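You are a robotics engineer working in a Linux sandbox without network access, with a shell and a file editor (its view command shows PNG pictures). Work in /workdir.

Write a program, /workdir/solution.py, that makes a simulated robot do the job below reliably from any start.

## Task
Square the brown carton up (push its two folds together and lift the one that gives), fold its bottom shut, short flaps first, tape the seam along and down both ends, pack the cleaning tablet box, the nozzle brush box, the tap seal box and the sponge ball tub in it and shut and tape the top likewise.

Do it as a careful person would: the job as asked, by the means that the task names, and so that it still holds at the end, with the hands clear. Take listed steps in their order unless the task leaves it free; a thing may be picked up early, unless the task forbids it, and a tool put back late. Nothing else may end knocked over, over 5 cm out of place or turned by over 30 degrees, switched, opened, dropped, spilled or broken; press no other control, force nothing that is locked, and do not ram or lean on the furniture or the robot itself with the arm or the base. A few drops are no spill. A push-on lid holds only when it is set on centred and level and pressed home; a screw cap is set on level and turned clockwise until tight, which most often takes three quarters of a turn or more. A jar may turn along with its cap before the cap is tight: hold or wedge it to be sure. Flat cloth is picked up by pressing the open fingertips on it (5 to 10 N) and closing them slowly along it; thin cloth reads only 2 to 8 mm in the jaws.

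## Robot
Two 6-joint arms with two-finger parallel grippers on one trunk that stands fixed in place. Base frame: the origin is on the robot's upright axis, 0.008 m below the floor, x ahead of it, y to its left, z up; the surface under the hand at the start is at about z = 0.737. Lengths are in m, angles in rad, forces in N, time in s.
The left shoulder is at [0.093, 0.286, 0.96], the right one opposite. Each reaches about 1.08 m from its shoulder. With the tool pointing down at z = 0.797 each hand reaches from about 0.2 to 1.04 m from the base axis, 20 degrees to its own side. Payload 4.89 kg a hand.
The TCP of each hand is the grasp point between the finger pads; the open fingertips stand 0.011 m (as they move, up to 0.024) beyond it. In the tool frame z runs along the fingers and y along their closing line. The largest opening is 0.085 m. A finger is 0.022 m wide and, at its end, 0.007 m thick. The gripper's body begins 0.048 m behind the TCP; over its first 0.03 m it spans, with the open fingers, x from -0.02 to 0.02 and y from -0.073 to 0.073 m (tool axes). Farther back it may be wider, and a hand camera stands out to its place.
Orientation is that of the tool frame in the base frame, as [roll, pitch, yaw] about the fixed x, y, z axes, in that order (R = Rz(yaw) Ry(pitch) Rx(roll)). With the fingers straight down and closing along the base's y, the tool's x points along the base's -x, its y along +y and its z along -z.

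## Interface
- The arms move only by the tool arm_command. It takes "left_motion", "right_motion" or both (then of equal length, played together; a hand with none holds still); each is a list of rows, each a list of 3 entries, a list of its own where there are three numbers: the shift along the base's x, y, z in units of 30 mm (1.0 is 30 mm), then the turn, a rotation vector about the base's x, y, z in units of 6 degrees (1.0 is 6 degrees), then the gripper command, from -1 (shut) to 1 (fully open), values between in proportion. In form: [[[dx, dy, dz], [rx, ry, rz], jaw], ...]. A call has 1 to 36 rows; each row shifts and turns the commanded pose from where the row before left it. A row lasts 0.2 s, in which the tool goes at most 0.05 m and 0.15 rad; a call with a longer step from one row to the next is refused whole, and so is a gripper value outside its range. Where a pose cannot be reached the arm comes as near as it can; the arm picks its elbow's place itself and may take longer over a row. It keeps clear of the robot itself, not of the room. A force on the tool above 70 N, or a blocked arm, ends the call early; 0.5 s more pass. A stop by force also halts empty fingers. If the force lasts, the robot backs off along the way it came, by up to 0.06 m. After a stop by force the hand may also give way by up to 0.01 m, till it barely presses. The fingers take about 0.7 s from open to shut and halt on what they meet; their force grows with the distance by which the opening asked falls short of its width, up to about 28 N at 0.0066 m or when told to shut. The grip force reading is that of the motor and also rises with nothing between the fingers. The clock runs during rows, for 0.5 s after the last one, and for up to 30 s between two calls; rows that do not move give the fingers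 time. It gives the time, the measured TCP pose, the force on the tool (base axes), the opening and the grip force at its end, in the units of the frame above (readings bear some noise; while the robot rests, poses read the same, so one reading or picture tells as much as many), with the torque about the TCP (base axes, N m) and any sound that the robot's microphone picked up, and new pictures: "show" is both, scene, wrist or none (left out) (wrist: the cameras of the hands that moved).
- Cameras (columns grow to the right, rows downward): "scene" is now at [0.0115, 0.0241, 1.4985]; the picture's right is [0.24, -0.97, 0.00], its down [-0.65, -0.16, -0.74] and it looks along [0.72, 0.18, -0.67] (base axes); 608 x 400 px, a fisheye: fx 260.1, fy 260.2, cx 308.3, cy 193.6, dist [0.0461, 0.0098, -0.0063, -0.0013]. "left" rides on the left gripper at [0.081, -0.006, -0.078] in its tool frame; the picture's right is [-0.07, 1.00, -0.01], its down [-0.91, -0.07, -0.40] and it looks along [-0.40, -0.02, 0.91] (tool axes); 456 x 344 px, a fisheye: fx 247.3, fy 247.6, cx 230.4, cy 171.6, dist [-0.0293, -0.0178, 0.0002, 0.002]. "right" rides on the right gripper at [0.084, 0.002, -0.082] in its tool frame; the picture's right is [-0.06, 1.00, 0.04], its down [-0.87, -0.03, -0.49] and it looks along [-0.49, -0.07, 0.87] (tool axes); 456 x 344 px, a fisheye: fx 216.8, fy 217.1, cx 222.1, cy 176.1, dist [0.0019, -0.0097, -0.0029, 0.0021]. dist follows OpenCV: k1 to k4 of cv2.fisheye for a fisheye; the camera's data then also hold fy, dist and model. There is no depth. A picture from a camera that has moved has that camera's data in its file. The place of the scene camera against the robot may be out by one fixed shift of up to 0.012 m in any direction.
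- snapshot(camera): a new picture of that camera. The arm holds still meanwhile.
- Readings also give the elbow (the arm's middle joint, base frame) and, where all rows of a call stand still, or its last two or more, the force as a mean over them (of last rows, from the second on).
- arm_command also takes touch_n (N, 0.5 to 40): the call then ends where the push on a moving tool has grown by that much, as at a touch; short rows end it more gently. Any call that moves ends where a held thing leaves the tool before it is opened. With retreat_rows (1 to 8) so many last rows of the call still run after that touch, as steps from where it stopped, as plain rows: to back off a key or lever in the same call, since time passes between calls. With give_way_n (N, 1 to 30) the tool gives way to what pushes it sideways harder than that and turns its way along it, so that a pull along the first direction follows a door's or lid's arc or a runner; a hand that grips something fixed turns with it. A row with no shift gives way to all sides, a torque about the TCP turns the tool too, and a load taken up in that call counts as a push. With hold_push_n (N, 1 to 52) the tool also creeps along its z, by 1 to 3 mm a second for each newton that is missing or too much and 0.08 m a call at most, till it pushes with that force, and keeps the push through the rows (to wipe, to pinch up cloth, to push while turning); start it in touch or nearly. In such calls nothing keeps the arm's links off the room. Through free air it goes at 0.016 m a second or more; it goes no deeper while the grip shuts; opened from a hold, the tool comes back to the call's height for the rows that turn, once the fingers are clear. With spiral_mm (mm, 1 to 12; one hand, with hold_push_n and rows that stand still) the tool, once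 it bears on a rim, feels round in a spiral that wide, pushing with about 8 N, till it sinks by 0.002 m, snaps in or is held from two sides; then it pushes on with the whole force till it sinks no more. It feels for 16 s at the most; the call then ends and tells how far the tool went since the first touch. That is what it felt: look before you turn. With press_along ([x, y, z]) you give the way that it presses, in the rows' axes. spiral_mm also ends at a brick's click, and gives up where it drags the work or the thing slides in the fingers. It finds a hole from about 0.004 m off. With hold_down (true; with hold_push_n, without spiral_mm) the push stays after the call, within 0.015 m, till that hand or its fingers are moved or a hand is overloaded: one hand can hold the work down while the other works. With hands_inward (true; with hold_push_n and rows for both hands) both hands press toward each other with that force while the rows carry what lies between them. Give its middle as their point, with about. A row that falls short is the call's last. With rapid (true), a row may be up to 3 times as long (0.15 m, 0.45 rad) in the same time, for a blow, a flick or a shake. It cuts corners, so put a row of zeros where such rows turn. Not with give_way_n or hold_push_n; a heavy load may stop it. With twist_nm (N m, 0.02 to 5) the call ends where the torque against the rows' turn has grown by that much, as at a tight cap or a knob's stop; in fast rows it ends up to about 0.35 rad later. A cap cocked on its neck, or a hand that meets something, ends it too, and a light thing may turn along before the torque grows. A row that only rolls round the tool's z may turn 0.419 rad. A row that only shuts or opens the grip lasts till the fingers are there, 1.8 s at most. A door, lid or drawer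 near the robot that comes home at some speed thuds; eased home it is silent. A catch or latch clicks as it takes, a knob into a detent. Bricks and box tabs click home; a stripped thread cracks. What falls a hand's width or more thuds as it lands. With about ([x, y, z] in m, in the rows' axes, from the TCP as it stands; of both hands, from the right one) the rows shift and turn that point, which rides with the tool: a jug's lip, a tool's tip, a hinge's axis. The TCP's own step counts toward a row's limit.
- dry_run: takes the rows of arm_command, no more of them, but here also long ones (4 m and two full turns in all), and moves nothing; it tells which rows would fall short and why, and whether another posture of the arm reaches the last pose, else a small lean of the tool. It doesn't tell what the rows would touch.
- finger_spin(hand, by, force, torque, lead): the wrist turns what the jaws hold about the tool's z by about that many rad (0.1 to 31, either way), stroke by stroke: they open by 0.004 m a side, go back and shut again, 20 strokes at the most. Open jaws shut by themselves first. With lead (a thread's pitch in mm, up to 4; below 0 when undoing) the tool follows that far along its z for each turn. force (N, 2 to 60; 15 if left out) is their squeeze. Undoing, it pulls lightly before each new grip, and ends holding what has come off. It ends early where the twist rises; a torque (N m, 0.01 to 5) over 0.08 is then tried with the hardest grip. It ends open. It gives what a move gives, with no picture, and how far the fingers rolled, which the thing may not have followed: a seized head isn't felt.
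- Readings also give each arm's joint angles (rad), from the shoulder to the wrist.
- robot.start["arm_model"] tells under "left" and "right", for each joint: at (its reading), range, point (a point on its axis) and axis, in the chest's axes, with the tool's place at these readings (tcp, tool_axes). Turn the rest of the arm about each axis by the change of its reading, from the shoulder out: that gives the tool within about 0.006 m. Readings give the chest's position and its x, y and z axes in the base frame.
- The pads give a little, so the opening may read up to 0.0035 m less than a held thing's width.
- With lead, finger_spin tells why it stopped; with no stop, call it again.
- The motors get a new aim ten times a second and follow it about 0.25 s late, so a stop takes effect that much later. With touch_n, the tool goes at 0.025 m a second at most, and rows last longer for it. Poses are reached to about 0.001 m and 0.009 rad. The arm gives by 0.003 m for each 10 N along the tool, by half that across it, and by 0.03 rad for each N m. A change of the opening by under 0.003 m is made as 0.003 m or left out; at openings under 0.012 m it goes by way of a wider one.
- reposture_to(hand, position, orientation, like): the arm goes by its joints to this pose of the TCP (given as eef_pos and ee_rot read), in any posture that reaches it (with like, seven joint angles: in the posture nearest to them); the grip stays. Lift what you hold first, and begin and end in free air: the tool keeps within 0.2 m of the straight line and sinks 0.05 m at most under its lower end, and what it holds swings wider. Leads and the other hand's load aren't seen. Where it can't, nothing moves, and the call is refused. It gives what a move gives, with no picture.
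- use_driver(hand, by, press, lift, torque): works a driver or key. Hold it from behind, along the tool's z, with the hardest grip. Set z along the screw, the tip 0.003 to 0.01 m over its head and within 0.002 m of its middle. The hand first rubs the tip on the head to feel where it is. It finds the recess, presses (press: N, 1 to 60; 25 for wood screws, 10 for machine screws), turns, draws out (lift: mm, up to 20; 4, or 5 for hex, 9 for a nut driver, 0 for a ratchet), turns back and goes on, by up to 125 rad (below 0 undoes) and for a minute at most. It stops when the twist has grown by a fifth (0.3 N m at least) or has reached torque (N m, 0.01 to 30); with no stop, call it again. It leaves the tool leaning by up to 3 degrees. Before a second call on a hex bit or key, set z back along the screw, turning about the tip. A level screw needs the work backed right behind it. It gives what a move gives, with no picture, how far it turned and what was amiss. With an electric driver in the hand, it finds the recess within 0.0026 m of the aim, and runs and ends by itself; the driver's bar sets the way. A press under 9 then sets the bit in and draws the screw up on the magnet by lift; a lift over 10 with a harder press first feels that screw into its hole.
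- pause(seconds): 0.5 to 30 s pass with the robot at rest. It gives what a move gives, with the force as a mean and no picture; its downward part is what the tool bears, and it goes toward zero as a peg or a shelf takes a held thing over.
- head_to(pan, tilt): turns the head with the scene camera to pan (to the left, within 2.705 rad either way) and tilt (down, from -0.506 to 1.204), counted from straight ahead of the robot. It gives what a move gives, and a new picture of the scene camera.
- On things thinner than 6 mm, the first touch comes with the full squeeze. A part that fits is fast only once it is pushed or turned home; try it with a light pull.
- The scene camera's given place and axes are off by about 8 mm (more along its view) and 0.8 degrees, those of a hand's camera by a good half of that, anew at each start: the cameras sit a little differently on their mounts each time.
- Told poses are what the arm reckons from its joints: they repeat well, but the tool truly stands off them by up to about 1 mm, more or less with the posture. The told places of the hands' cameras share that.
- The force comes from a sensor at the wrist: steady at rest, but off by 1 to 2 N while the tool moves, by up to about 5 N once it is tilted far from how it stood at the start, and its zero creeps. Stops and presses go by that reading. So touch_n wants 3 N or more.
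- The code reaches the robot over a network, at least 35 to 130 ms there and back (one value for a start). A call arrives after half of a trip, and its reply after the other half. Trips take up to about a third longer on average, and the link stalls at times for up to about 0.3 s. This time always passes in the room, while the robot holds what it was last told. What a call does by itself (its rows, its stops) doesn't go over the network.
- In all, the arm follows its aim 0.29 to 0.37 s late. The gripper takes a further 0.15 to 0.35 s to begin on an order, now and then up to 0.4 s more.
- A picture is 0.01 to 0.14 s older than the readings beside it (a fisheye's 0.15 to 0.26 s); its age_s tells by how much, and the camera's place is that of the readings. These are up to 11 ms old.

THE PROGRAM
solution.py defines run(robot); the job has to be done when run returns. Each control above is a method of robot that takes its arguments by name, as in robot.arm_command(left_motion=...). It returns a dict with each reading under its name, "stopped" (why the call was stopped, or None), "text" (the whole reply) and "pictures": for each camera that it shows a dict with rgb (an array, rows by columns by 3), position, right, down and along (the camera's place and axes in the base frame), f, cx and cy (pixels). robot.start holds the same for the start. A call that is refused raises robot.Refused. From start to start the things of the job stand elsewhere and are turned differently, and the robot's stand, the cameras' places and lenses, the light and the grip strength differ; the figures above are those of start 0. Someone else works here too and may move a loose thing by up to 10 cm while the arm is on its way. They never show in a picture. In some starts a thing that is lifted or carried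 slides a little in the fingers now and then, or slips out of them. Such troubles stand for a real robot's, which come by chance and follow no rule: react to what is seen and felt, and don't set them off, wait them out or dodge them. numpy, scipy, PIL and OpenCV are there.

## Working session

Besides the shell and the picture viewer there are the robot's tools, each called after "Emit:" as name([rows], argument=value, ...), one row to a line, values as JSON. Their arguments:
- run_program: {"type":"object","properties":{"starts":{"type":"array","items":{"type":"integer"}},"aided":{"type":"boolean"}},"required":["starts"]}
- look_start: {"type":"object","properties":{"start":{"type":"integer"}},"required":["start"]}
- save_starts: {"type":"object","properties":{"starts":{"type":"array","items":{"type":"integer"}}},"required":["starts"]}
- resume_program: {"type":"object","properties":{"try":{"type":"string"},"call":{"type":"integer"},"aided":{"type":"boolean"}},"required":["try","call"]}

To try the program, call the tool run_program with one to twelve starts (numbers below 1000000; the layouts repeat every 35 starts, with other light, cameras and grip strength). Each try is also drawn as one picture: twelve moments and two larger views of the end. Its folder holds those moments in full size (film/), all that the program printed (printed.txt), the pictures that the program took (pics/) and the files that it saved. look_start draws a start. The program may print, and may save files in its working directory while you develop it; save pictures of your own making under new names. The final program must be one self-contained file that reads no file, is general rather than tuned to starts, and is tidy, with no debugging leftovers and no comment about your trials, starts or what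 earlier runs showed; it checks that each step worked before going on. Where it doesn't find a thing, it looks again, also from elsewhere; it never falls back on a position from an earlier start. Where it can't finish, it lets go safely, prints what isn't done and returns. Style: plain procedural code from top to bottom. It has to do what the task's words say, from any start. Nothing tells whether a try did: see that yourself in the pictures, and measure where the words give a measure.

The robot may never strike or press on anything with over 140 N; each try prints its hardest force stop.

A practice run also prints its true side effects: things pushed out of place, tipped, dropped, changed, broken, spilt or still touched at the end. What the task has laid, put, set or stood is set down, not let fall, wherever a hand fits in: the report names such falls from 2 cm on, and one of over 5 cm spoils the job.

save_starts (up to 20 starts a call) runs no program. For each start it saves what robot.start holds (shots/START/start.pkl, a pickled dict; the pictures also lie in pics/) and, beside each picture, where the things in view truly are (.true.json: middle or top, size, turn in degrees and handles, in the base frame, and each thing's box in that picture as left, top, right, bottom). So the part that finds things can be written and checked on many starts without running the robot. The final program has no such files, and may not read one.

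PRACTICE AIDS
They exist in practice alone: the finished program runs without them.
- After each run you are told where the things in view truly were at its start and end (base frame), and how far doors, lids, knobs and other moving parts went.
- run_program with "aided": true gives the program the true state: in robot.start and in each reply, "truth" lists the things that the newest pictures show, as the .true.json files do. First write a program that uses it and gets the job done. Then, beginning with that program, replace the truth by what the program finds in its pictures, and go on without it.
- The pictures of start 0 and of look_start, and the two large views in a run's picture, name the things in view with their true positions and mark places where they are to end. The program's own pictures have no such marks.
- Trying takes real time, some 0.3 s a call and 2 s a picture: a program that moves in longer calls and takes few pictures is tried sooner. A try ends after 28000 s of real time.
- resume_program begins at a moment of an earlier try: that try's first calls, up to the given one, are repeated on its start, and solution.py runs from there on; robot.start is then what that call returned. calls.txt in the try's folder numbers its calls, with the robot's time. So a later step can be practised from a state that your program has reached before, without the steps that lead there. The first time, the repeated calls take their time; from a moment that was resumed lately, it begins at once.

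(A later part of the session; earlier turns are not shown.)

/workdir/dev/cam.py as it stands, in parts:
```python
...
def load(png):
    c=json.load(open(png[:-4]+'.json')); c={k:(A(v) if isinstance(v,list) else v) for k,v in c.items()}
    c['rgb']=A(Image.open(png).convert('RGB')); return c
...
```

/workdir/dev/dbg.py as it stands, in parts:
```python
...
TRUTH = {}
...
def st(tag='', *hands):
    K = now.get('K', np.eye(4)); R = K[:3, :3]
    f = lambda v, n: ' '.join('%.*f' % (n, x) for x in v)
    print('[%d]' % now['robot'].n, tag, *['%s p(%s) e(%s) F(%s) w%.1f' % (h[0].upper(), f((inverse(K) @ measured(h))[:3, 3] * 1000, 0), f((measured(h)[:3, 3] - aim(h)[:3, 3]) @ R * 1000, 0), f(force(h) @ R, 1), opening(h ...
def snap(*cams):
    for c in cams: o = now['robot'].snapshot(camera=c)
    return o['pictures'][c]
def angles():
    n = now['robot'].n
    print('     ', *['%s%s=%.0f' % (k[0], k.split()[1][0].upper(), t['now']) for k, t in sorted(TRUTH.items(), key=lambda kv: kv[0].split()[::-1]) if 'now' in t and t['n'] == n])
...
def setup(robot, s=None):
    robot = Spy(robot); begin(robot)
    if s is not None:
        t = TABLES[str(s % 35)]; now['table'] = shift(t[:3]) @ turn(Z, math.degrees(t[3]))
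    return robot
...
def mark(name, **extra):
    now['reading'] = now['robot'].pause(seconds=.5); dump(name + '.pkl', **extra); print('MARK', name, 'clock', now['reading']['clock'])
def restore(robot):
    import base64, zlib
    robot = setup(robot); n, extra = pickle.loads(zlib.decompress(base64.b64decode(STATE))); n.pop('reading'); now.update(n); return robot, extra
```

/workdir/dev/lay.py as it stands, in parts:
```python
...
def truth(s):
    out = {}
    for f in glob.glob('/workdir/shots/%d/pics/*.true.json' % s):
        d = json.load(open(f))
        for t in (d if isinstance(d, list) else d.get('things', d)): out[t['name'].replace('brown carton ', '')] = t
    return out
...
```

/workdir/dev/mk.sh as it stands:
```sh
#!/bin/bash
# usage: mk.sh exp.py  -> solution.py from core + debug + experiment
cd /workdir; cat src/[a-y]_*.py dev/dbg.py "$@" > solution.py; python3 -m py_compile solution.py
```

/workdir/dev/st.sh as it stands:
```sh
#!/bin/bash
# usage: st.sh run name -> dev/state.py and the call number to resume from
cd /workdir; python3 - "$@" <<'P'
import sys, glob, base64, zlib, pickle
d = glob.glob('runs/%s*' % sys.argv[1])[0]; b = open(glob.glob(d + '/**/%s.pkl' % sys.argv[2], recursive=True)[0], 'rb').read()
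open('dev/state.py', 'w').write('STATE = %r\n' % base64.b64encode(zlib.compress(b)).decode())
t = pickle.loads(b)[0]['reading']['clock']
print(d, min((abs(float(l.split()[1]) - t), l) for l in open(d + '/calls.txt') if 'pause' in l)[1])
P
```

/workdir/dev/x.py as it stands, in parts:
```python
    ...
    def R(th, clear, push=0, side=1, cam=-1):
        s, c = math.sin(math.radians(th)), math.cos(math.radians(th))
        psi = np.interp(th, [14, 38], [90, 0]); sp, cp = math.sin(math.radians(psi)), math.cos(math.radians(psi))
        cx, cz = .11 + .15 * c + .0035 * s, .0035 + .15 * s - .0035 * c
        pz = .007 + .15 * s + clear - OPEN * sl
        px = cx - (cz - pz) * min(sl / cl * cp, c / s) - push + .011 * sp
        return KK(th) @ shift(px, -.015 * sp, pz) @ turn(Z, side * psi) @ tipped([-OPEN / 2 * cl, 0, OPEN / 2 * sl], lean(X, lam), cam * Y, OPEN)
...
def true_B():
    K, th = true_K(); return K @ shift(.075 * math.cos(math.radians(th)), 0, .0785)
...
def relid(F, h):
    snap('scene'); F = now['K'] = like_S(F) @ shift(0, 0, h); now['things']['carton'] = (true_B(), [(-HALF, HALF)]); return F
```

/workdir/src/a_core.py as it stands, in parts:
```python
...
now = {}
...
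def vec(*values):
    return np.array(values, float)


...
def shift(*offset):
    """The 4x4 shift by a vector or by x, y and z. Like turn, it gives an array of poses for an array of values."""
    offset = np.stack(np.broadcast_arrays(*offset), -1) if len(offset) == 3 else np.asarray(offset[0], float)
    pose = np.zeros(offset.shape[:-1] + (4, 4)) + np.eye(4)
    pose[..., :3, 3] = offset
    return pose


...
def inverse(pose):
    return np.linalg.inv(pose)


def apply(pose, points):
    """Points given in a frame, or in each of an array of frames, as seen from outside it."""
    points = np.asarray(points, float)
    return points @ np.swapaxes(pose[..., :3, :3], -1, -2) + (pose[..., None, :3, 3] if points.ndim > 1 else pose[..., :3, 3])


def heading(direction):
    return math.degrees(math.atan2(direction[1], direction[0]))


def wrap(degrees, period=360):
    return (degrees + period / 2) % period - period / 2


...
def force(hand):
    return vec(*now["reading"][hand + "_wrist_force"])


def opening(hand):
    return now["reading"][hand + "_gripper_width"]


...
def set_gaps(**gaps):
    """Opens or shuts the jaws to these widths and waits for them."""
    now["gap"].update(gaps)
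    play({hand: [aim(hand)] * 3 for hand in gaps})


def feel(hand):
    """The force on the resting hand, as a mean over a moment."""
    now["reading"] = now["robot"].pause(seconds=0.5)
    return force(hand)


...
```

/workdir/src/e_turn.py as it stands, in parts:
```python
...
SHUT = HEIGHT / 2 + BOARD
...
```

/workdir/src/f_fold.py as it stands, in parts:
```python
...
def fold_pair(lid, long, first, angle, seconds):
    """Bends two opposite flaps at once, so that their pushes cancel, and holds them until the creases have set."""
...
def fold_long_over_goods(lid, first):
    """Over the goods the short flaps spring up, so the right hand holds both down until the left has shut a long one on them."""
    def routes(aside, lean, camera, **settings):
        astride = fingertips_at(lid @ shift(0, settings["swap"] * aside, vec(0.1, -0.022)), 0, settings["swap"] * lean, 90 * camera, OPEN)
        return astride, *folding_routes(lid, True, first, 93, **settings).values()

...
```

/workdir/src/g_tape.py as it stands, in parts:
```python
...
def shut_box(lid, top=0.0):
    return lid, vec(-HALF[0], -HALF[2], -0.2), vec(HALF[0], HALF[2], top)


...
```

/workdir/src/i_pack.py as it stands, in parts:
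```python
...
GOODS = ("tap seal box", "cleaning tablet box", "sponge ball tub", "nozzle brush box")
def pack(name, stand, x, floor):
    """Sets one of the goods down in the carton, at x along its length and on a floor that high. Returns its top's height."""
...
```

View /workdir/dev/layouts.png

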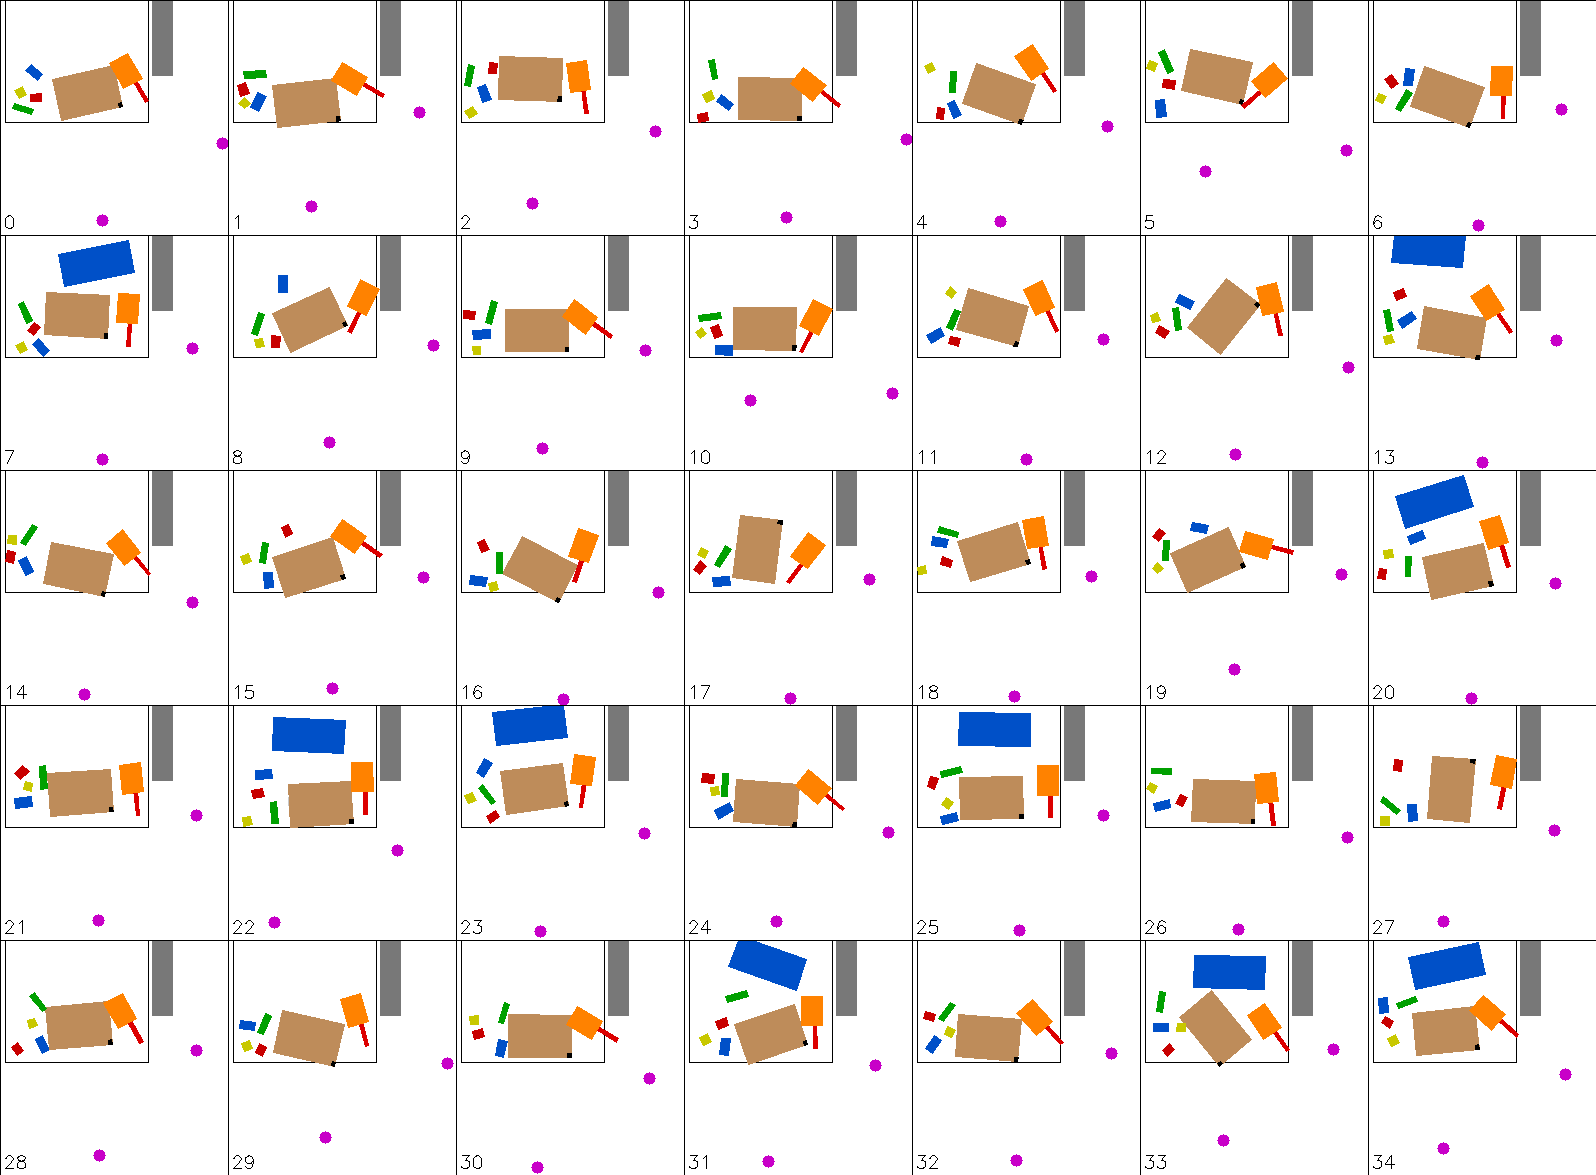

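```bash
cd /workdir && dev/st.sh 071 up && cat > dev/e9.py <<'E'
def goods_state():
    snap('scene'); print('   ', *['%s %s y%.0f' % (k[:3], np.round(apply(inverse(now['K']), t['centre']) * 1000), wrap(t['yaw'] - heading(now['K'][:3, 0]), 180)) for k, t in TRUTH.items() if k in GOODS and t['n'] >= now['robot'].n - 1]); d = inverse(now['K']) @ true_B(); print('   box', d[:3, 3], Rotation.from_matrix(d[:3, :3]).as_euler('xyz', degrees=True).round(1)); angles()
def run(robot):
    robot, x = restore(robot); S = x['S']; now['K'] = S
    F = relid(S, 2 * SHUT); now['things']['carton'] = F, [shut_box(F, .075)[1:]]
    print(now['things'].keys())
    fold_pair(F, True, 22, -45, 4)
    F = relid(S, 2 * SHUT); angles(); S = F @ shift(0, 0, -2 * SHUT); now['K'] = S
    now['things']['carton'] = F, [(vec(-.115, -.11, -.108), vec(.115, .11, .075))]; mark('flared', S=S)
    def P(*a):
        r = pack(*a); snap('left'); goods_state(); return r
    a = P(GOODS[0], S, .066, .007); b = P(GOODS[1], S, -.036, .007); P(GOODS[2], S, .066, a); P(GOODS[3], S, -.034, b)
    mark('packed', S=S)
    F = relid(S, 2 * SHUT); now['things']['carton'] = F, [(vec(-.115, -.11, -.108), vec(.115, .11, .075))]
    fold_pair(F, False, -22, 112, 12)
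    F = relid(S, 2 * SHUT); angles(); now['things']['carton'] = F, [(vec(-.115, -.11, -.108), vec(.115, .11, .075))]; mark('shorts', S=S)
    print(fold_long_over_goods(F, -45)); goods_state(); mark('longs', S=S)
E
dev/mk.sh dev/x.py dev/state.py dev/e9.py
```

```text
runs/071_start22 201 492.7 s pause
```

Emit:
resume_program(try="071_start22", call=201, aided=true)

```text
start 22: the program ran to its end; ended at 769 s after 87 calls; force stops 0; side effects: parcel brushes broken; picture: runs/072_start22/film.png
truly, at the start (base frame, m): brown carton middle [0.558, -0.098, 0.73], turned -117.0 degrees; cleaning tablet box middle [0.842, 0.036, 0.745], turned 64.0 degrees; brown carton inside top [0.518, -0.078, 0.807], turned -117.0 degrees; nozzle brush box middle [0.618, 0.096, 0.742], turned 154.0 degrees; tap seal box middle [0.765, 0.122, 0.742], turned 70.0 degrees; sponge ball tub middle [0.654, 0.258, 0.745], turned -111.0 degrees; brown carton back top flap middle [0.569, -0.272, 0.739], turned to 0.0 degrees (shut 90.0, open 0.0); brown carton front top flap middle [0.637, -0.138, 0.73], turned to 0.0 degrees (shut 90.0, open 0.0); brown carton left top flap middle [0.65, -0.105, 0.737], turned to 0.0 degrees (shut 90.0, open 0.0); brown carton back wall middle [0.49, -0.232, 0.739], turned to 178.0 degrees (shut 90.0, open 0.0); brown carton left wall middle [0.574, -0.067, 0.737], turned to 2.0 degrees (shut 90.0, open 0.0); brown carton back bottom flap middle [0.411, -0.192, 0.739], turned to 0.0 degrees (shut 90.0, open 0.0); brown carton front bottom flap middle [0.479, -0.058, 0.73], turned to 0.0 degrees (shut 90.0, open 0.0); brown carton left bottom flap middle [0.498, -0.028, 0.737], turned to 0.0 degrees (shut 90.0, open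 0.0); carton leaflet middle [0.908, -0.309, 0.861], turned -123.0 degrees; red tape gun middle [0.48, -0.425, 0.757], turned -30.0 degrees
truly, at the end (base frame, m): brown carton middle [0.481, -0.283, 0.781], turned -177.0 degrees; cleaning tablet box middle [0.508, -0.207, 0.752], turned 3.0 degrees; nozzle brush box middle [0.504, -0.207, 0.781], turned -177.0 degrees; brown carton front top flap middle [0.481, -0.296, 0.867], turned to -19.8 degrees (shut 90.0, open 0.0); brown carton back top flap middle [0.469, -0.159, 0.856], turned to 49.3 degrees (shut 90.0, open 0.0); brown carton right top flap middle [0.4, -0.209, 0.828], turned to 88.7 degrees (shut 90.0, open 0.0); brown carton left top flap middle [0.548, -0.205, 0.831], turned to 84.8 degrees (shut 90.0, open 0.0); brown carton back wall middle [0.467, -0.13, 0.781], turned to 92.5 degrees (shut 90.0, open 0.0); brown carton right wall middle [0.362, -0.212, 0.781], turned to 87.5 degrees (shut 90.0, open 0.0); brown carton left wall middle [0.586, -0.202, 0.781], turned to 87.5 degrees (shut 90.0, open 0.0); brown carton front bottom flap middle [0.479, -0.245, 0.73], turned to 90.0 degrees (shut 90.0, open 0.0); brown carton left bottom flap middle [0.548, -0.205, 0.734], turned to 89.7 degrees (shut 90.0, open 0.0)
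truly, parts that move: brown carton back top flap turns from 90 (shut) to 0 (open) degrees: 0 at the start, -43.1 to 86.8 on the way, 49.3 at the end; brown carton front top flap turns from 90 (shut) to 0 (open) degrees: 0 at the start, -35.4 to 0.5 on the way, -19.8 at the end; brown carton left top flap turns from 90 (shut) to 0 (open) degrees: 0 at the start, 0 to 106.7 on the way, 84.8 at the end; brown carton back wall turns from 90 (shut) to 0 (open) degrees: 178 at the start, 92.5 to 178 on the way, 92.5 at the end; brown carton left wall turns from 90 (shut) to 0 (open) degrees: 2 at the start, 2 to 87.5 on the way, 87.5 at the end; brown carton back bottom flap turns from 90 (shut) to 0 (open) degrees: 0 at the start, 0 to 90.3 on the way, 90 at the end; brown carton front bottom flap turns from 90 (shut) to 0 (open) degrees: 0 at the start, 0 to 90.2 on the way, 90 at the end; brown carton left bottom flap turns from 90 (shut) to 0 (open) degrees: 0 at the start, 0 to 90.1 on the way, 89.7 at the end
dict_keys(['cleaning tablet box', 'nozzle brush box', 'tap seal box', 'sponge ball tub', 'carton leaflet', 'gun', 'carton'])
[7] paused L p(-5 -107 69) e(1 3 2) F(1.2 6.4 1.1) w0.0 R p(8 107 67) e(-0 -3 0) F(-0.2 -7.2 1.4) w0.0
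      bB=90 fB=90 rB=90 bT=-43 fT=-35 lT=-0 rT=0 bW=92 lW=88 rW=88
      bB=90 fB=90 rB=90 bT=-22 fT=-18 lT=-0 rT=0 bW=92 lW=88 rW=88
MARK flared clock 524.5
  plan move the tap seal box 0.033 (0s) side=1 first=1 last=1 lean=7 spin=-1 | 0l.room=0.020@1 3r.joints=0.036@0
    cle [-380. -203.   17.] y61 noz [-159. -274.   14.] y-29 tap [66. -1. 21.] y0 spo [-202. -434.   17.] y66
   box [ 0.     -0.      0.0526] [90. -0. -0.]
      bB=90 fB=90 lB=90 rB=90 bT=-22 fT=-18 lT=-0 rT=0 bW=92 lW=88 rW=88
    cle [-34.  -1.  24.] y0 noz [-159. -274.   14.] y-29 spo [-202. -434.   17.] y66
   box [-0.0002  0.      0.0526] [90. -0. -0.]
      bB=90 fB=90 lB=90 rB=90 bT=-22 fT=-18 lT=-0 rT=0 bW=92 lW=88 rW=88
  plan move the sponge ball tub 0.035 (0s) side=1 first=1 last=1 lean=7 spin=54 | 0l.room=-0.033@1 3r.joints=0.036@0
    cle [-34.  -1.  24.] y0 noz [-159. -274.   14.] y-29 spo [66.  0. 51.] y-53
   box [-0.0002  0.      0.0526] [90. -0. -0.]
      bB=90 fB=90 lB=90 rB=90 bT=-22 fT=-18 lT=-0 rT=0 bW=92 lW=88 rW=88
  [54] ['heard: crack']
    cle [-34.  -1.  24.] y0 noz [-30.  -1.  53.] y0
   box [-0.0002  0.      0.0526] [90. -0. -0.]
      bB=90 fB=90 lB=90 rB=90 bT=-22 fT=-18 lT=-0 rT=0 bW=92 lW=88 rW=88
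MARK packed clock 669.1
[70] paused L p(-60 1 6) e(-1 1 2) F(-0.6 1.0 3.8) w0.0 R p(58 -0 3) e(-0 -0 -1) F(1.0 -0.2 4.5) w0.0
      bB=90 fB=90 lB=90 rB=90 bT=-22 lT=106 rT=108 bW=92 lW=88 rW=88
      bB=90 fB=90 lB=90 rB=90 bT=-22 fT=-18 lT=63 rT=65 bW=92 lW=88 rW=88
MARK shorts clock 713.8
  plan shut the top 0.027 (4s) aside=0.04 lean=2 camer=1 swap=1 lx0=17 lx1=20 ly0=-12 ly1=-25 lspin=81 rx0=19 rx1=18 ry0=3 ry1=25 rspin=-70 | 0b.arms=0.031@7 1b.arms=0.027@8
[83] paused L p(-8 -25 26) e(0 1 1) F(1.2 0.4 0.5) w0.0 R p(8 27 23) e(0 1 -1) F(0.2 2.0 5.1) w0.0
      bB=90 fB=90 lB=90 rB=90 bT=87 fT=-20 lT=89 rT=90 bW=92 lW=88 rW=88
True
    cle [-34.  23. -84.] y0 noz [-30.  23. -55.] y0
   box [ 0.      0.0213 -0.0554] [90.  -0.  -0.1]
      bB=90 fB=90 lB=90 rB=90 bT=49 fT=-20 lT=85 rT=89 bW=92 lW=88 rW=88
MARK longs clock 769.1
```

```bash
cd /workdir && sed -n '248,262p' runs/072_start22/calls.txt | cut -c1-200; ls runs/072_start22/pics | head -50
```

```text
248 635.0 s arm_command
249 637.3 s arm_command
250 637.4 s snapshot
251 637.5 s snapshot
252 645.6 s arm_command
253 647.2 s arm_command
254 648.7 s arm_command
255 650.6 s arm_command
256 652.0 s arm_command
257 658.3 s arm_command
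258 662.4 s arm_command
259 664.2 s arm_command
260 665.7 s arm_command
261 667.8 s arm_command
262 667.9 s snapshot
251_scene.json
251_scene.png
259_scene.json
259_scene.png
261_scene.json
261_scene.png
277_left.json
277_left.png
278_scene.json
278_scene.png
290_left.json
290_left.png
291_scene.json
291_scene.png
303_left.json
303_left.png
304_scene.json
304_scene.png
315_left.json
315_left.png
316_scene.json
316_scene.png
318_scene.json
318_scene.png
326_scene.json
326_scene.png
328_scene.json
328_scene.png
340_scene.json
340_scene.png
342_scene.json
342_scene.png
```

View /workdir/runs/072_start22/film.png

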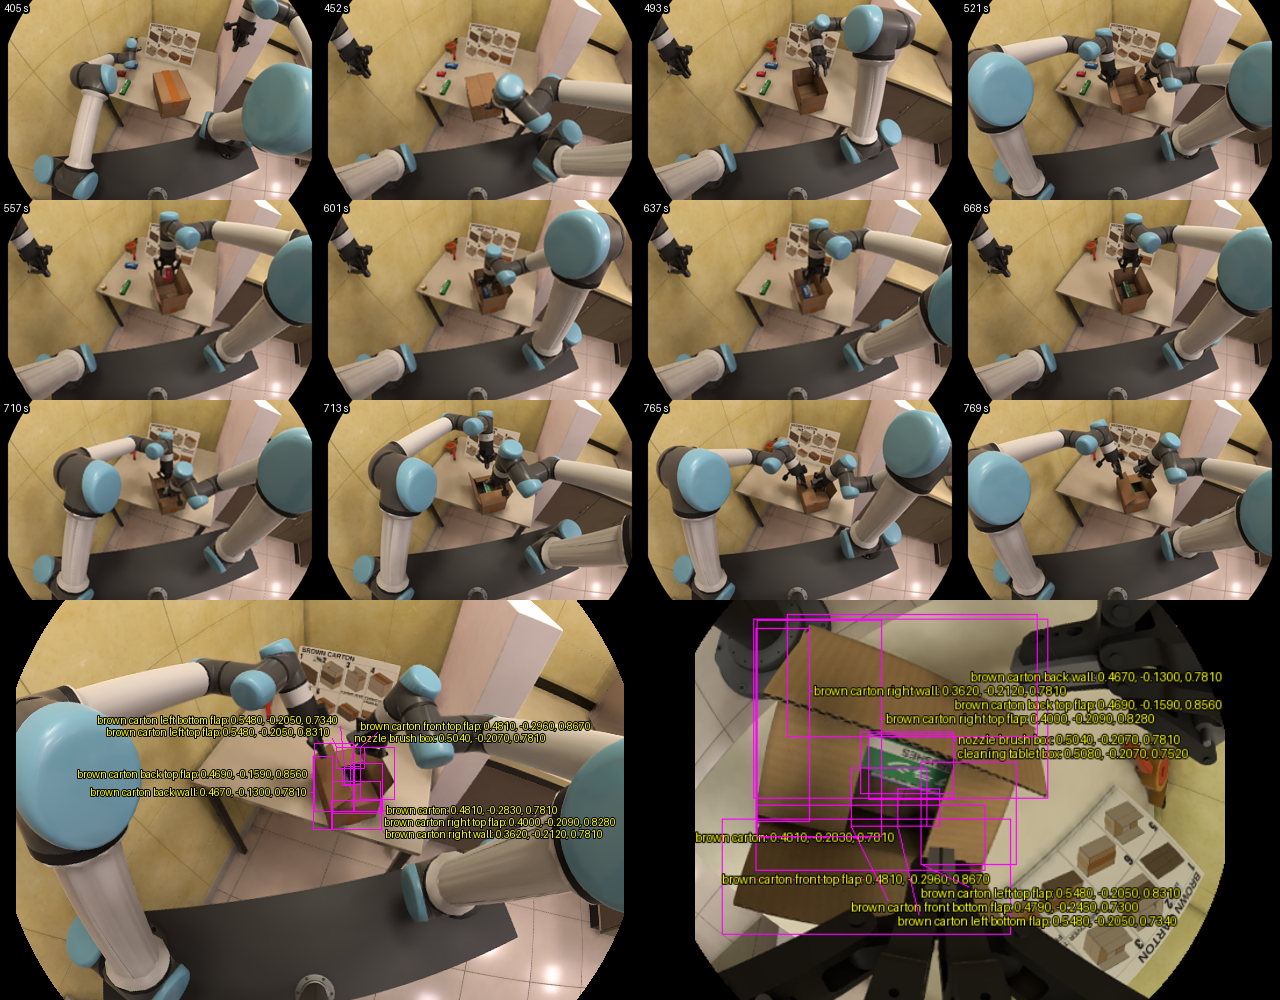

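```bash
cd /workdir && cp dev/e9.py dev/e10.py
cat > dev/e9.py <<'E'
def run(robot):
    robot = setup(robot, 22); h = 'right'
    print(opening('left'), opening('right'))
    for g in (.042, .039, .038, .037, .036, .035, .034, .033, .032, .031, .029, .02):
        set_gaps(right=g + .006); set_gaps(right=g); r = now['reading']; a = (opening(h), r['right_finger_force']); feel(h); r = now['reading']
        print(g, a, opening(h), r['right_finger_force'], force(h))
E
dev/mk.sh dev/x.py dev/e9.py
```

```text
(no output)
```

Emit:
resume_program(try="072_start22", call=254, aided=true)

```text
start 22: the program ran to its end; ended at 701 s after 36 calls; force stops 0; side effects: parcel brushes is still touched; picture: runs/073_start22/film.png
truly, at the start (base frame, m): brown carton middle [0.558, -0.098, 0.73], turned -117.0 degrees; cleaning tablet box middle [0.842, 0.036, 0.745], turned 64.0 degrees; brown carton inside top [0.518, -0.078, 0.807], turned -117.0 degrees; nozzle brush box middle [0.618, 0.096, 0.742], turned 154.0 degrees; tap seal box middle [0.765, 0.122, 0.742], turned 70.0 degrees; sponge ball tub middle [0.654, 0.258, 0.745], turned -111.0 degrees; brown carton back top flap middle [0.569, -0.272, 0.739], turned to 0.0 degrees (shut 90.0, open 0.0); brown carton front top flap middle [0.637, -0.138, 0.73], turned to 0.0 degrees (shut 90.0, open 0.0); brown carton left top flap middle [0.65, -0.105, 0.737], turned to 0.0 degrees (shut 90.0, open 0.0); brown carton back wall middle [0.49, -0.232, 0.739], turned to 178.0 degrees (shut 90.0, open 0.0); brown carton left wall middle [0.574, -0.067, 0.737], turned to 2.0 degrees (shut 90.0, open 0.0); brown carton back bottom flap middle [0.411, -0.192, 0.739], turned to 0.0 degrees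 (shut 90.0, open 0.0); brown carton front bottom flap middle [0.479, -0.058, 0.73], turned to 0.0 degrees (shut 90.0, open 0.0); brown carton left bottom flap middle [0.498, -0.028, 0.737], turned to 0.0 degrees (shut 90.0, open 0.0); carton leaflet middle [0.908, -0.309, 0.861], turned -123.0 degrees; red tape gun middle [0.48, -0.425, 0.757], turned -30.0 degrees
truly, at the end (base frame, m): cleaning tablet box middle [0.507, -0.183, 0.752], turned 3.0 degrees; brown carton inside top [0.476, -0.185, 0.736], turned -177.0 degrees; nozzle brush box middle [0.618, 0.096, 0.742], turned 154.0 degrees; tap seal box middle [0.407, -0.188, 0.749], turned -177.0 degrees; sponge ball tub middle [0.407, -0.189, 0.779], turned -50.0 degrees; brown carton back wall middle [0.466, -0.109, 0.781], turned to 92.5 degrees (shut 90.0, open 0.0); brown carton back top flap middle [0.465, -0.094, 0.867], turned to -22.3 degrees (shut 90.0, open 0.0); brown carton left wall middle [0.585, -0.18, 0.781], turned to 87.5 degrees (shut 90.0, open 0.0); brown carton back bottom flap middle [0.468, -0.147, 0.73], turned to 90.2 degrees (shut 90.0, open 0.0); brown carton left bottom flap middle [0.547, -0.183, 0.734], turned to 89.9 degrees (shut 90.0, open 0.0); brown carton left top flap middle [0.585, -0.18, 0.866], turned to -0.0 degrees (shut 90.0, open 0.0); brown carton right wall middle [0.361, -0.191, 0.781], turned to 87.5 degrees (shut 90.0, open 0.0); brown carton right top flap middle [0.361, -0.191, 0.866], turned to 0.0 degrees (shut 90.0, open 0.0)
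truly, parts that move: brown carton back top flap turns from 90 (shut) to 0 (open) degrees: 0 at the start, -43.1 to 1.3 on the way, -22.3 at the end; brown carton front top flap turns from 90 (shut) to 0 (open) degrees: 0 at the start, -35.4 to 0 on the way, -17.6 at the end; brown carton left top flap turns from 90 (shut) to 0 (open) degrees: 0 at the start, 0 to 0 on the way, -0 at the end; brown carton back wall turns from 90 (shut) to 0 (open) degrees: 178 at the start, 92.5 to 178 on the way, 92.5 at the end; brown carton left wall turns from 90 (shut) to 0 (open) degrees: 2 at the start, 2 to 87.5 on the way, 87.5 at the end; brown carton back bottom flap turns from 90 (shut) to 0 (open) degrees: 0 at the start, 0 to 90.3 on the way, 90.2 at the end; brown carton front bottom flap turns from 90 (shut) to 0 (open) degrees: 0 at the start, 0 to 90.1 on the way, 90.1 at the end; brown carton left bottom flap turns from 90 (shut) to 0 (open) degrees: 0 at the start, 0 to 90 on the way, 89.9 at the end
0.0 0.0571
0.042 (0.042, 0.1) 0.042 0.1 [-0.4 -0.1  0. ]
0.039 (0.0392, 0.1) 0.0392 0.1 [-0.3  0.   0.1]
0.038 (0.0381, 0.1) 0.0381 0.2 [-0.3 -0.1 -0.1]
0.037 (0.0372, 0.1) 0.0372 0.0 [-0.3 -0.2 -0.1]
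0.036 (0.0367, 1.4) 0.0367 1.3 [-0.6  0.   0.1]
0.035 (0.0367, 5.4) 0.0367 5.8 [ 0.  -0.2  0.1]
0.034 (0.0364, 10.5) 0.0364 10.5 [-0.2  0.1  0.2]
0.033 (0.0364, 13.8) 0.0364 14.1 [-0.7 -0.8  1.7]
0.032 (0.0364, 17.9) 0.0364 18.2 [-0.3 -0.2  0. ]
0.031 (0.0361, 19.9) 0.0361 20.3 [-0.6 -0.1  0.2]
0.029 (0.0353, 30.1) 0.0353 29.7 [-0.9 -1.3  5.6]
0.02 (0.0339, 33.0) 0.0339 33.0 [-1.3  0.   4.7]
```

```bash
cd /workdir && dev/st.sh 072 shorts && cat >> dev/x.py <<'E'
def box(tag=''):
    st(tag); snap('scene'); d = inverse(now['K']) @ true_B(); print('   box', (d[:3, 3] * 1000).round(1), Rotation.from_matrix(d[:3, :3]).as_euler('xyz', degrees=True).round(1), end=''); angles()
E
cat > dev/e9.py <<'E'
_p3 = play
def play(routes, *a, **kw):
    if a or len(routes) > 1: return _p3(routes, *a, **kw)
    (h, r), = routes.items()
    for p in r: why = _p3({h: [p]}, **kw); box()
    if h == 'left' and len(r) == 3: raise SystemExit
    return why
def run(robot):
    robot, x = restore(robot); S = x['S']; F = now['K'] = S @ shift(0, 0, 2 * SHUT)
    try: fold_long_over_goods(F, -45)
    except SystemExit: pass
E
dev/mk.sh dev/x.py dev/state.py dev/e9.py
```

```text
runs/072_start22 275 713.8 s pause
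```

Emit:
resume_program(try="072_start22", call=275, aided=true)

```text
start 22: the program ran to its end; ended at 745 s after 20 calls; force stops 0; side effects: parcel brushes broken; parcel left top is still touched; parcel back top is still touched; parcel right top is still touched; picture: runs/074_start22/film.png
truly, at the start (base frame, m): brown carton middle [0.558, -0.098, 0.73], turned -117.0 degrees; cleaning tablet box middle [0.842, 0.036, 0.745], turned 64.0 degrees; brown carton inside top [0.518, -0.078, 0.807], turned -117.0 degrees; nozzle brush box middle [0.618, 0.096, 0.742], turned 154.0 degrees; tap seal box middle [0.765, 0.122, 0.742], turned 70.0 degrees; sponge ball tub middle [0.654, 0.258, 0.745], turned -111.0 degrees; brown carton back top flap middle [0.569, -0.272, 0.739], turned to 0.0 degrees (shut 90.0, open 0.0); brown carton front top flap middle [0.637, -0.138, 0.73], turned to 0.0 degrees (shut 90.0, open 0.0); brown carton left top flap middle [0.65, -0.105, 0.737], turned to 0.0 degrees (shut 90.0, open 0.0); brown carton back wall middle [0.49, -0.232, 0.739], turned to 178.0 degrees (shut 90.0, open 0.0); brown carton left wall middle [0.574, -0.067, 0.737], turned to 2.0 degrees (shut 90.0, open 0.0); brown carton back bottom flap middle [0.411, -0.192, 0.739], turned to 0.0 degrees (shut 90.0, open 0.0); brown carton front bottom flap middle [0.479, -0.058, 0.73], turned to 0.0 degrees (shut 90.0, open 0.0); brown carton left bottom flap middle [0.498, -0.028, 0.737], turned to 0.0 degrees (shut 90.0, open 0.0); carton leaflet middle [0.908, -0.309, 0.861], turned -123.0 degrees; red tape gun middle [0.48, -0.425, 0.757], turned -30.0 degrees
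truly, at the end (base frame, m): brown carton middle [0.48, -0.284, 0.781], turned -178.0 degrees; cleaning tablet box middle [0.508, -0.207, 0.752], turned 2.0 degrees; brown carton inside top [0.477, -0.207, 0.736], turned -178.0 degrees; nozzle brush box middle [0.504, -0.208, 0.781], turned -178.0 degrees; tap seal box middle [0.409, -0.212, 0.749], turned -177.0 degrees; sponge ball tub middle [0.408, -0.212, 0.779], turned -51.0 degrees; brown carton back top flap middle [0.47, -0.167, 0.842], turned to 73.6 degrees (shut 90.0, open 0.0); brown carton right top flap middle [0.399, -0.208, 0.817], turned to 105.1 degrees (shut 90.0, open 0.0); brown carton left top flap middle [0.549, -0.206, 0.818], turned to 104.3 degrees (shut 90.0, open 0.0); brown carton front top flap middle [0.481, -0.295, 0.868], turned to -17.6 degrees (shut 90.0, open 0.0); brown carton back wall middle [0.468, -0.131, 0.781], turned to 92.5 degrees (shut 90.0, open 0.0); brown carton front bottom flap middle [0.479, -0.246, 0.73], turned to 90.0 degrees (shut 90.0, open 0.0); brown carton right bottom flap middle [0.401, -0.208, 0.734], turned to 89.8 degrees (shut 90.0, open 0.0); brown carton left bottom flap middle [0.548, -0.206, 0.734], turned to 89.8 degrees (shut 90.0, open 0.0); brown carton right wall middle [0.362, -0.211, 0.781], turned to 87.5 degrees (shut 90.0, open 0.0); brown carton left wall middle [0.586, -0.203, 0.781], turned to 87.5 degrees (shut 90.0, open 0.0)
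truly, parts that move: brown carton back top flap turns from 90 (shut) to 0 (open) degrees: 0 at the start, -22.3 to 73.6 on the way, 73.6 at the end; brown carton front top flap turns from 90 (shut) to 0 (open) degrees: 0 at the start, -17.6 to 0 on the way, -17.6 at the end; brown carton left top flap turns from 90 (shut) to 0 (open) degrees: 0 at the start, 0 to 106.3 on the way, 104.3 at the end; brown carton back wall turns from 90 (shut) to 0 (open) degrees: 178 at the start, 92.5 to 178 on the way, 92.5 at the end; brown carton left wall turns from 90 (shut) to 0 (open) degrees: 2 at the start, 2 to 87.5 on the way, 87.5 at the end; brown carton back bottom flap turns from 90 (shut) to 0 (open) degrees: 0 at the start, 0 to 90.2 on the way, 90.1 at the end; brown carton front bottom flap turns from 90 (shut) to 0 (open) degrees: 0 at the start, 0 to 90.1 on the way, 90 at the end; brown carton left bottom flap turns from 90 (shut) to 0 (open) degrees: 0 at the start, 0 to 89.9 on the way, 89.8 at the end
  plan shut the top 0.027 (4s) aside=0.04 lean=3 camer=1 swap=1 lx0=13 lx1=17 ly0=-11 ly1=-25 lspin=87 rx0=19 rx1=21 ry0=4 ry1=25 rspin=-62 | 0b.arms=0.030@7 1b.arms=0.027@8
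[3]  L p(-6 -129 112) e(-0 1 2) F(0.9 1.3 0.2) w0.0 R p(0 37 -13) e(0 0 -1) F(0.4 -0.0 5.0) w85.1
   box [ -0.3  -0.  -55.6] [90.   0.1 -0. ]      bB=90 lB=90 bT=-22 fT=-18 lT=104 rT=105 bW=92 lW=88 rW=88
[5]  L p(-6 -129 53) e(-0 1 2) F(1.0 0.4 0.0) w0.0 R p(0 37 -13) e(0 0 -1) F(0.3 0.2 4.6) w85.1
   box [ -0.3  -0.  -55.6] [90.   0.1 -0. ]      bB=90 lB=90 bT=-22 fT=-18 lT=104 rT=105 bW=92 lW=88 rW=88
[7]  L p(-6 -114 69) e(-0 1 1) F(0.4 -0.4 -0.6) w0.0 R p(0 37 -13) e(0 0 -1) F(0.3 -0.1 4.5) w85.1
   box [ -0.3  -0.  -55.6] [90.   0.1 -0. ]      bB=90 lB=90 bT=-18 fT=-18 lT=104 rT=105 bW=92 lW=88 rW=88
[9]  L p(-6 -97 79) e(0 1 2) F(0.6 -2.4 -1.0) w0.0 R p(0 37 -13) e(0 1 -2) F(0.0 2.1 4.2) w85.1
   box [ -0.2   1.4 -53.2] [88.3  0.  -0. ]      bB=90 lB=90 bT=-7 fT=-18 lT=105 rT=106 bW=92 lW=88 rW=88
[11]  L p(-6 -78 80) e(0 0 1) F(1.4 -2.8 -0.3) w0.0 R p(0 37 -13) e(0 1 -2) F(-0.0 1.9 4.2) w85.1
   box [ -0.1   2.4 -52. ] [87.2  0.   0.1]      bB=90 lB=90 bT=9 fT=-18 lT=106 rT=106 bW=92 lW=88 rW=88
[13]  L p(-6 -58 76) e(-0 -1 3) F(0.8 -4.5 1.9) w0.0 R p(-0 37 -13) e(-0 1 -2) F(-0.1 2.3 4.1) w85.1
   box [ -0.4   3.9 -50.5] [86.2  0.  -0. ]      bB=90 lB=90 bT=27 fT=-18 lT=106 rT=107 bW=92 lW=88 rW=88
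[15]  L p(-7 -40 62) e(-1 0 3) F(1.5 -4.4 2.0) w0.0 R p(0 37 -13) e(0 1 -2) F(0.3 1.5 3.4) w85.1
   box [ -0.3  21.4 -55.6] [89.9  0.1 -0.7]      bB=90 lB=90 bT=36 fT=-18 lT=104 rT=105 bW=92 lW=88 rW=88
[17]  L p(-7 -29 46) e(-1 1 5) F(2.1 -0.2 7.1) w0.0 R p(0 37 -13) e(0 1 -2) F(-0.1 1.1 3.9) w85.1
   box [ -0.4  21.8 -55.5] [90.   0.  -0.7]      bB=90 lB=90 bT=55 fT=-18 lT=104 rT=105 bW=92 lW=88 rW=88
[19]  L p(-8 -24 32) e(-1 2 7) F(0.4 1.7 10.2) w0.0 R p(0 37 -13) e(0 1 -2) F(0.2 1.3 3.7) w85.1
   box [ -0.4  21.7 -55.5] [90.   0.  -0.7]      bB=90 lB=90 bT=74 fT=-18 lT=104 rT=105 bW=92 lW=88 rW=88
```

```bash
cd /workdir
cp -r src /tmp/src_ctx6; python3 - <<'E'
import sys; sys.path.insert(0,'dev')
from lay import truth
import glob, numpy as np
S=sorted(int(d.split('/')[1]) for d in glob.glob('shots/*'))
print(S)
for n in ['brown carton','red tape gun','carton leaflet','cleaning tablet box','nozzle brush box','tap seal box','sponge ball tub']:
    A=np.array([truth(s)[n]['size'] for s in S if n in truth(s)]); R=A/A.mean(0)
    print(n,len(A),A.mean(0).round(4),A.min(0),A.max(0),'aniso',(R/R[:,:1]).std(0).round(3), set(round(truth(s)[n].get('tilt',0)) for s in S if n in truth(s)))
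E
cat dev/e8.py; grep -h -o "heard.*" runs/06[0-8]*/printed.txt | sort | uniq -c; python3 -c "
import pickle; d=pickle.load(open('/workdir/runs/072_start22/shorts.pkl','rb'))[0]; print(d['reading'].keys()); print(d['reading']['text'][-400:])" 2>&1 | tail -12
```

```text
[0, 1, 2, 3, 4, 5, 6, 7, 8, 9, 10, 11, 12, 13, 14, 15, 16, 17, 18, 19, 20, 21, 22, 23, 24, 25, 26, 27, 28, 29, 30, 31, 32, 33, 34]
brown carton 8 [0.22  0.101 0.004] [0.22  0.101 0.004] [0.22  0.101 0.004] aniso [0. 0. 0.] {0}
red tape gun 35 [0.307 0.125 0.058] [0.307 0.125 0.058] [0.307 0.125 0.058] aniso [0. 0. 0.] {0}
carton leaflet 9 [0.42  0.193 0.265] [0.42  0.193 0.265] [0.42  0.193 0.265] aniso [0. 0. 0.] {0}
cleaning tablet box 35 [0.0958 0.0519 0.0319] [0.089 0.048 0.03 ] [0.104 0.056 0.035] aniso [0.    0.005 0.008] {0}
nozzle brush box 35 [0.1238 0.0359 0.0259] [0.115 0.034 0.024] [0.134 0.039 0.028] aniso [0.    0.009 0.01 ] {0}
tap seal box 35 [0.0639 0.0479 0.0259] [0.06  0.045 0.024] [0.069 0.052 0.028] aniso [0.    0.007 0.012] {0}
sponge ball tub 35 [0.049  0.049  0.0362] [0.044 0.044 0.033] [0.052 0.052 0.039] aniso [0.    0.    0.073] {0}
def see_lid(F):
    snap('scene'); d = (inverse(F) @ like_S(F)); print('lid off', d[:2, 3], heading(d[:3, 0])); return F @ shift(0, d[1, 3], 0) @ turn(Z, heading(d[:3, 0]))
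_play2 = play
def g(F, grip, *P, speed=.04, pic=True):
    _play2({'left': [roller_at(F, *p) @ grip for p in P]}, speed, .3); f = feel('left'); r = inverse(F) @ measured('left') @ inverse(grip) @ shift(ROLLER)
    if pic: snap('scene')
    print(np.array(P[-1]), 'axle', np.round(r[:3, 3] * 1000), 'F', np.round(f @ F[:3, :3], 1), 'w', opening('left'), 'box', np.round((inverse(F) @ true_B())[:3, 3] * 1000))
def play(routes, *a, **kw):
    if 'g' in now and list(routes) == ['left'] and kw.get('speed', 1) <= .05 and len(routes['left']) == 8:
        F = relid(now['K'], .1795); grip = now['g']; g(F, grip, (-.06, .009, 75), (-.108, .008, 65)); mark('corner', F=F, grip=grip)
        e = -.1135
        g(F, grip, (e - .03, .012, 65)); g(F, grip, (e - .05, .012, 65))
        for a, p in ((30, 62), (60, 55), (80, 50), (90, 48), (96, 48)): g(F, grip, (e - .05 * cos(a) - .012 * sin(a), -.05 * sin(a) + .012 * cos(a), p))
        raise SystemExit
    return _play2(routes, *a, **kw)
def run(robot):
    robot, F = resume22(robot); now['things']['gun'] = shift(.3848, -.3718, .757) @ turn(Z, -53.3), GUN_BOXES
    if F[0, 0] > 0: F = now['K'] = F @ turn(Z, 180)
    try: tape_seam(F)
    except SystemExit: snap('left'); mark('wall', F=now['K'], grip=now['g'])
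     12 heard: rip']
      1 heard: rip, rip']
      1 heard: rip, rip, rip, rip']
      2 heard: snap']
      1 heard: snap, rip, snap']
dict_keys(['stopped', 'text', 'clock', 'left_eef_pos', 'left_ee_rot', 'left_wrist_force', 'left_mean force', 'left_ft_torque', 'left_gripper_width', 'left_finger_force', 'left_joint angles', 'left_elbow', 'right_eef_pos', 'right_ee_rot', 'right_wrist_force', 'right_mean force', 'right_ft_torque', 'right_gripper_width', 'right_finger_force', 'right_joint angles', 'right_elbow', 'chest position', 'chest axes', 'head pan, tilt', 'truth'])
wrist_force: [-0.4, 0.3, 0.5]
right_mean force: [-0.46, 0.34, 0.34]
right_ft_torque: [-0.06, -0.08, -0.04]
right_gripper_width: 0.0
right_finger_force: 30.2
right_joint angles: [0.312, -0.236, 0.0, 2.382, 2.402, 1.639, 0.255]
right_elbow: [-0.0371, -0.4441, 1.3728]
chest position: [0.0, -0.0001, 0.9601]
chest axes: [[1.0, 0.0, 0.0], [0.0, 1.0, 0.0], [0.0, 0.0, 1.0]]
head pan, tilt: [-0.194, 0.979]
```

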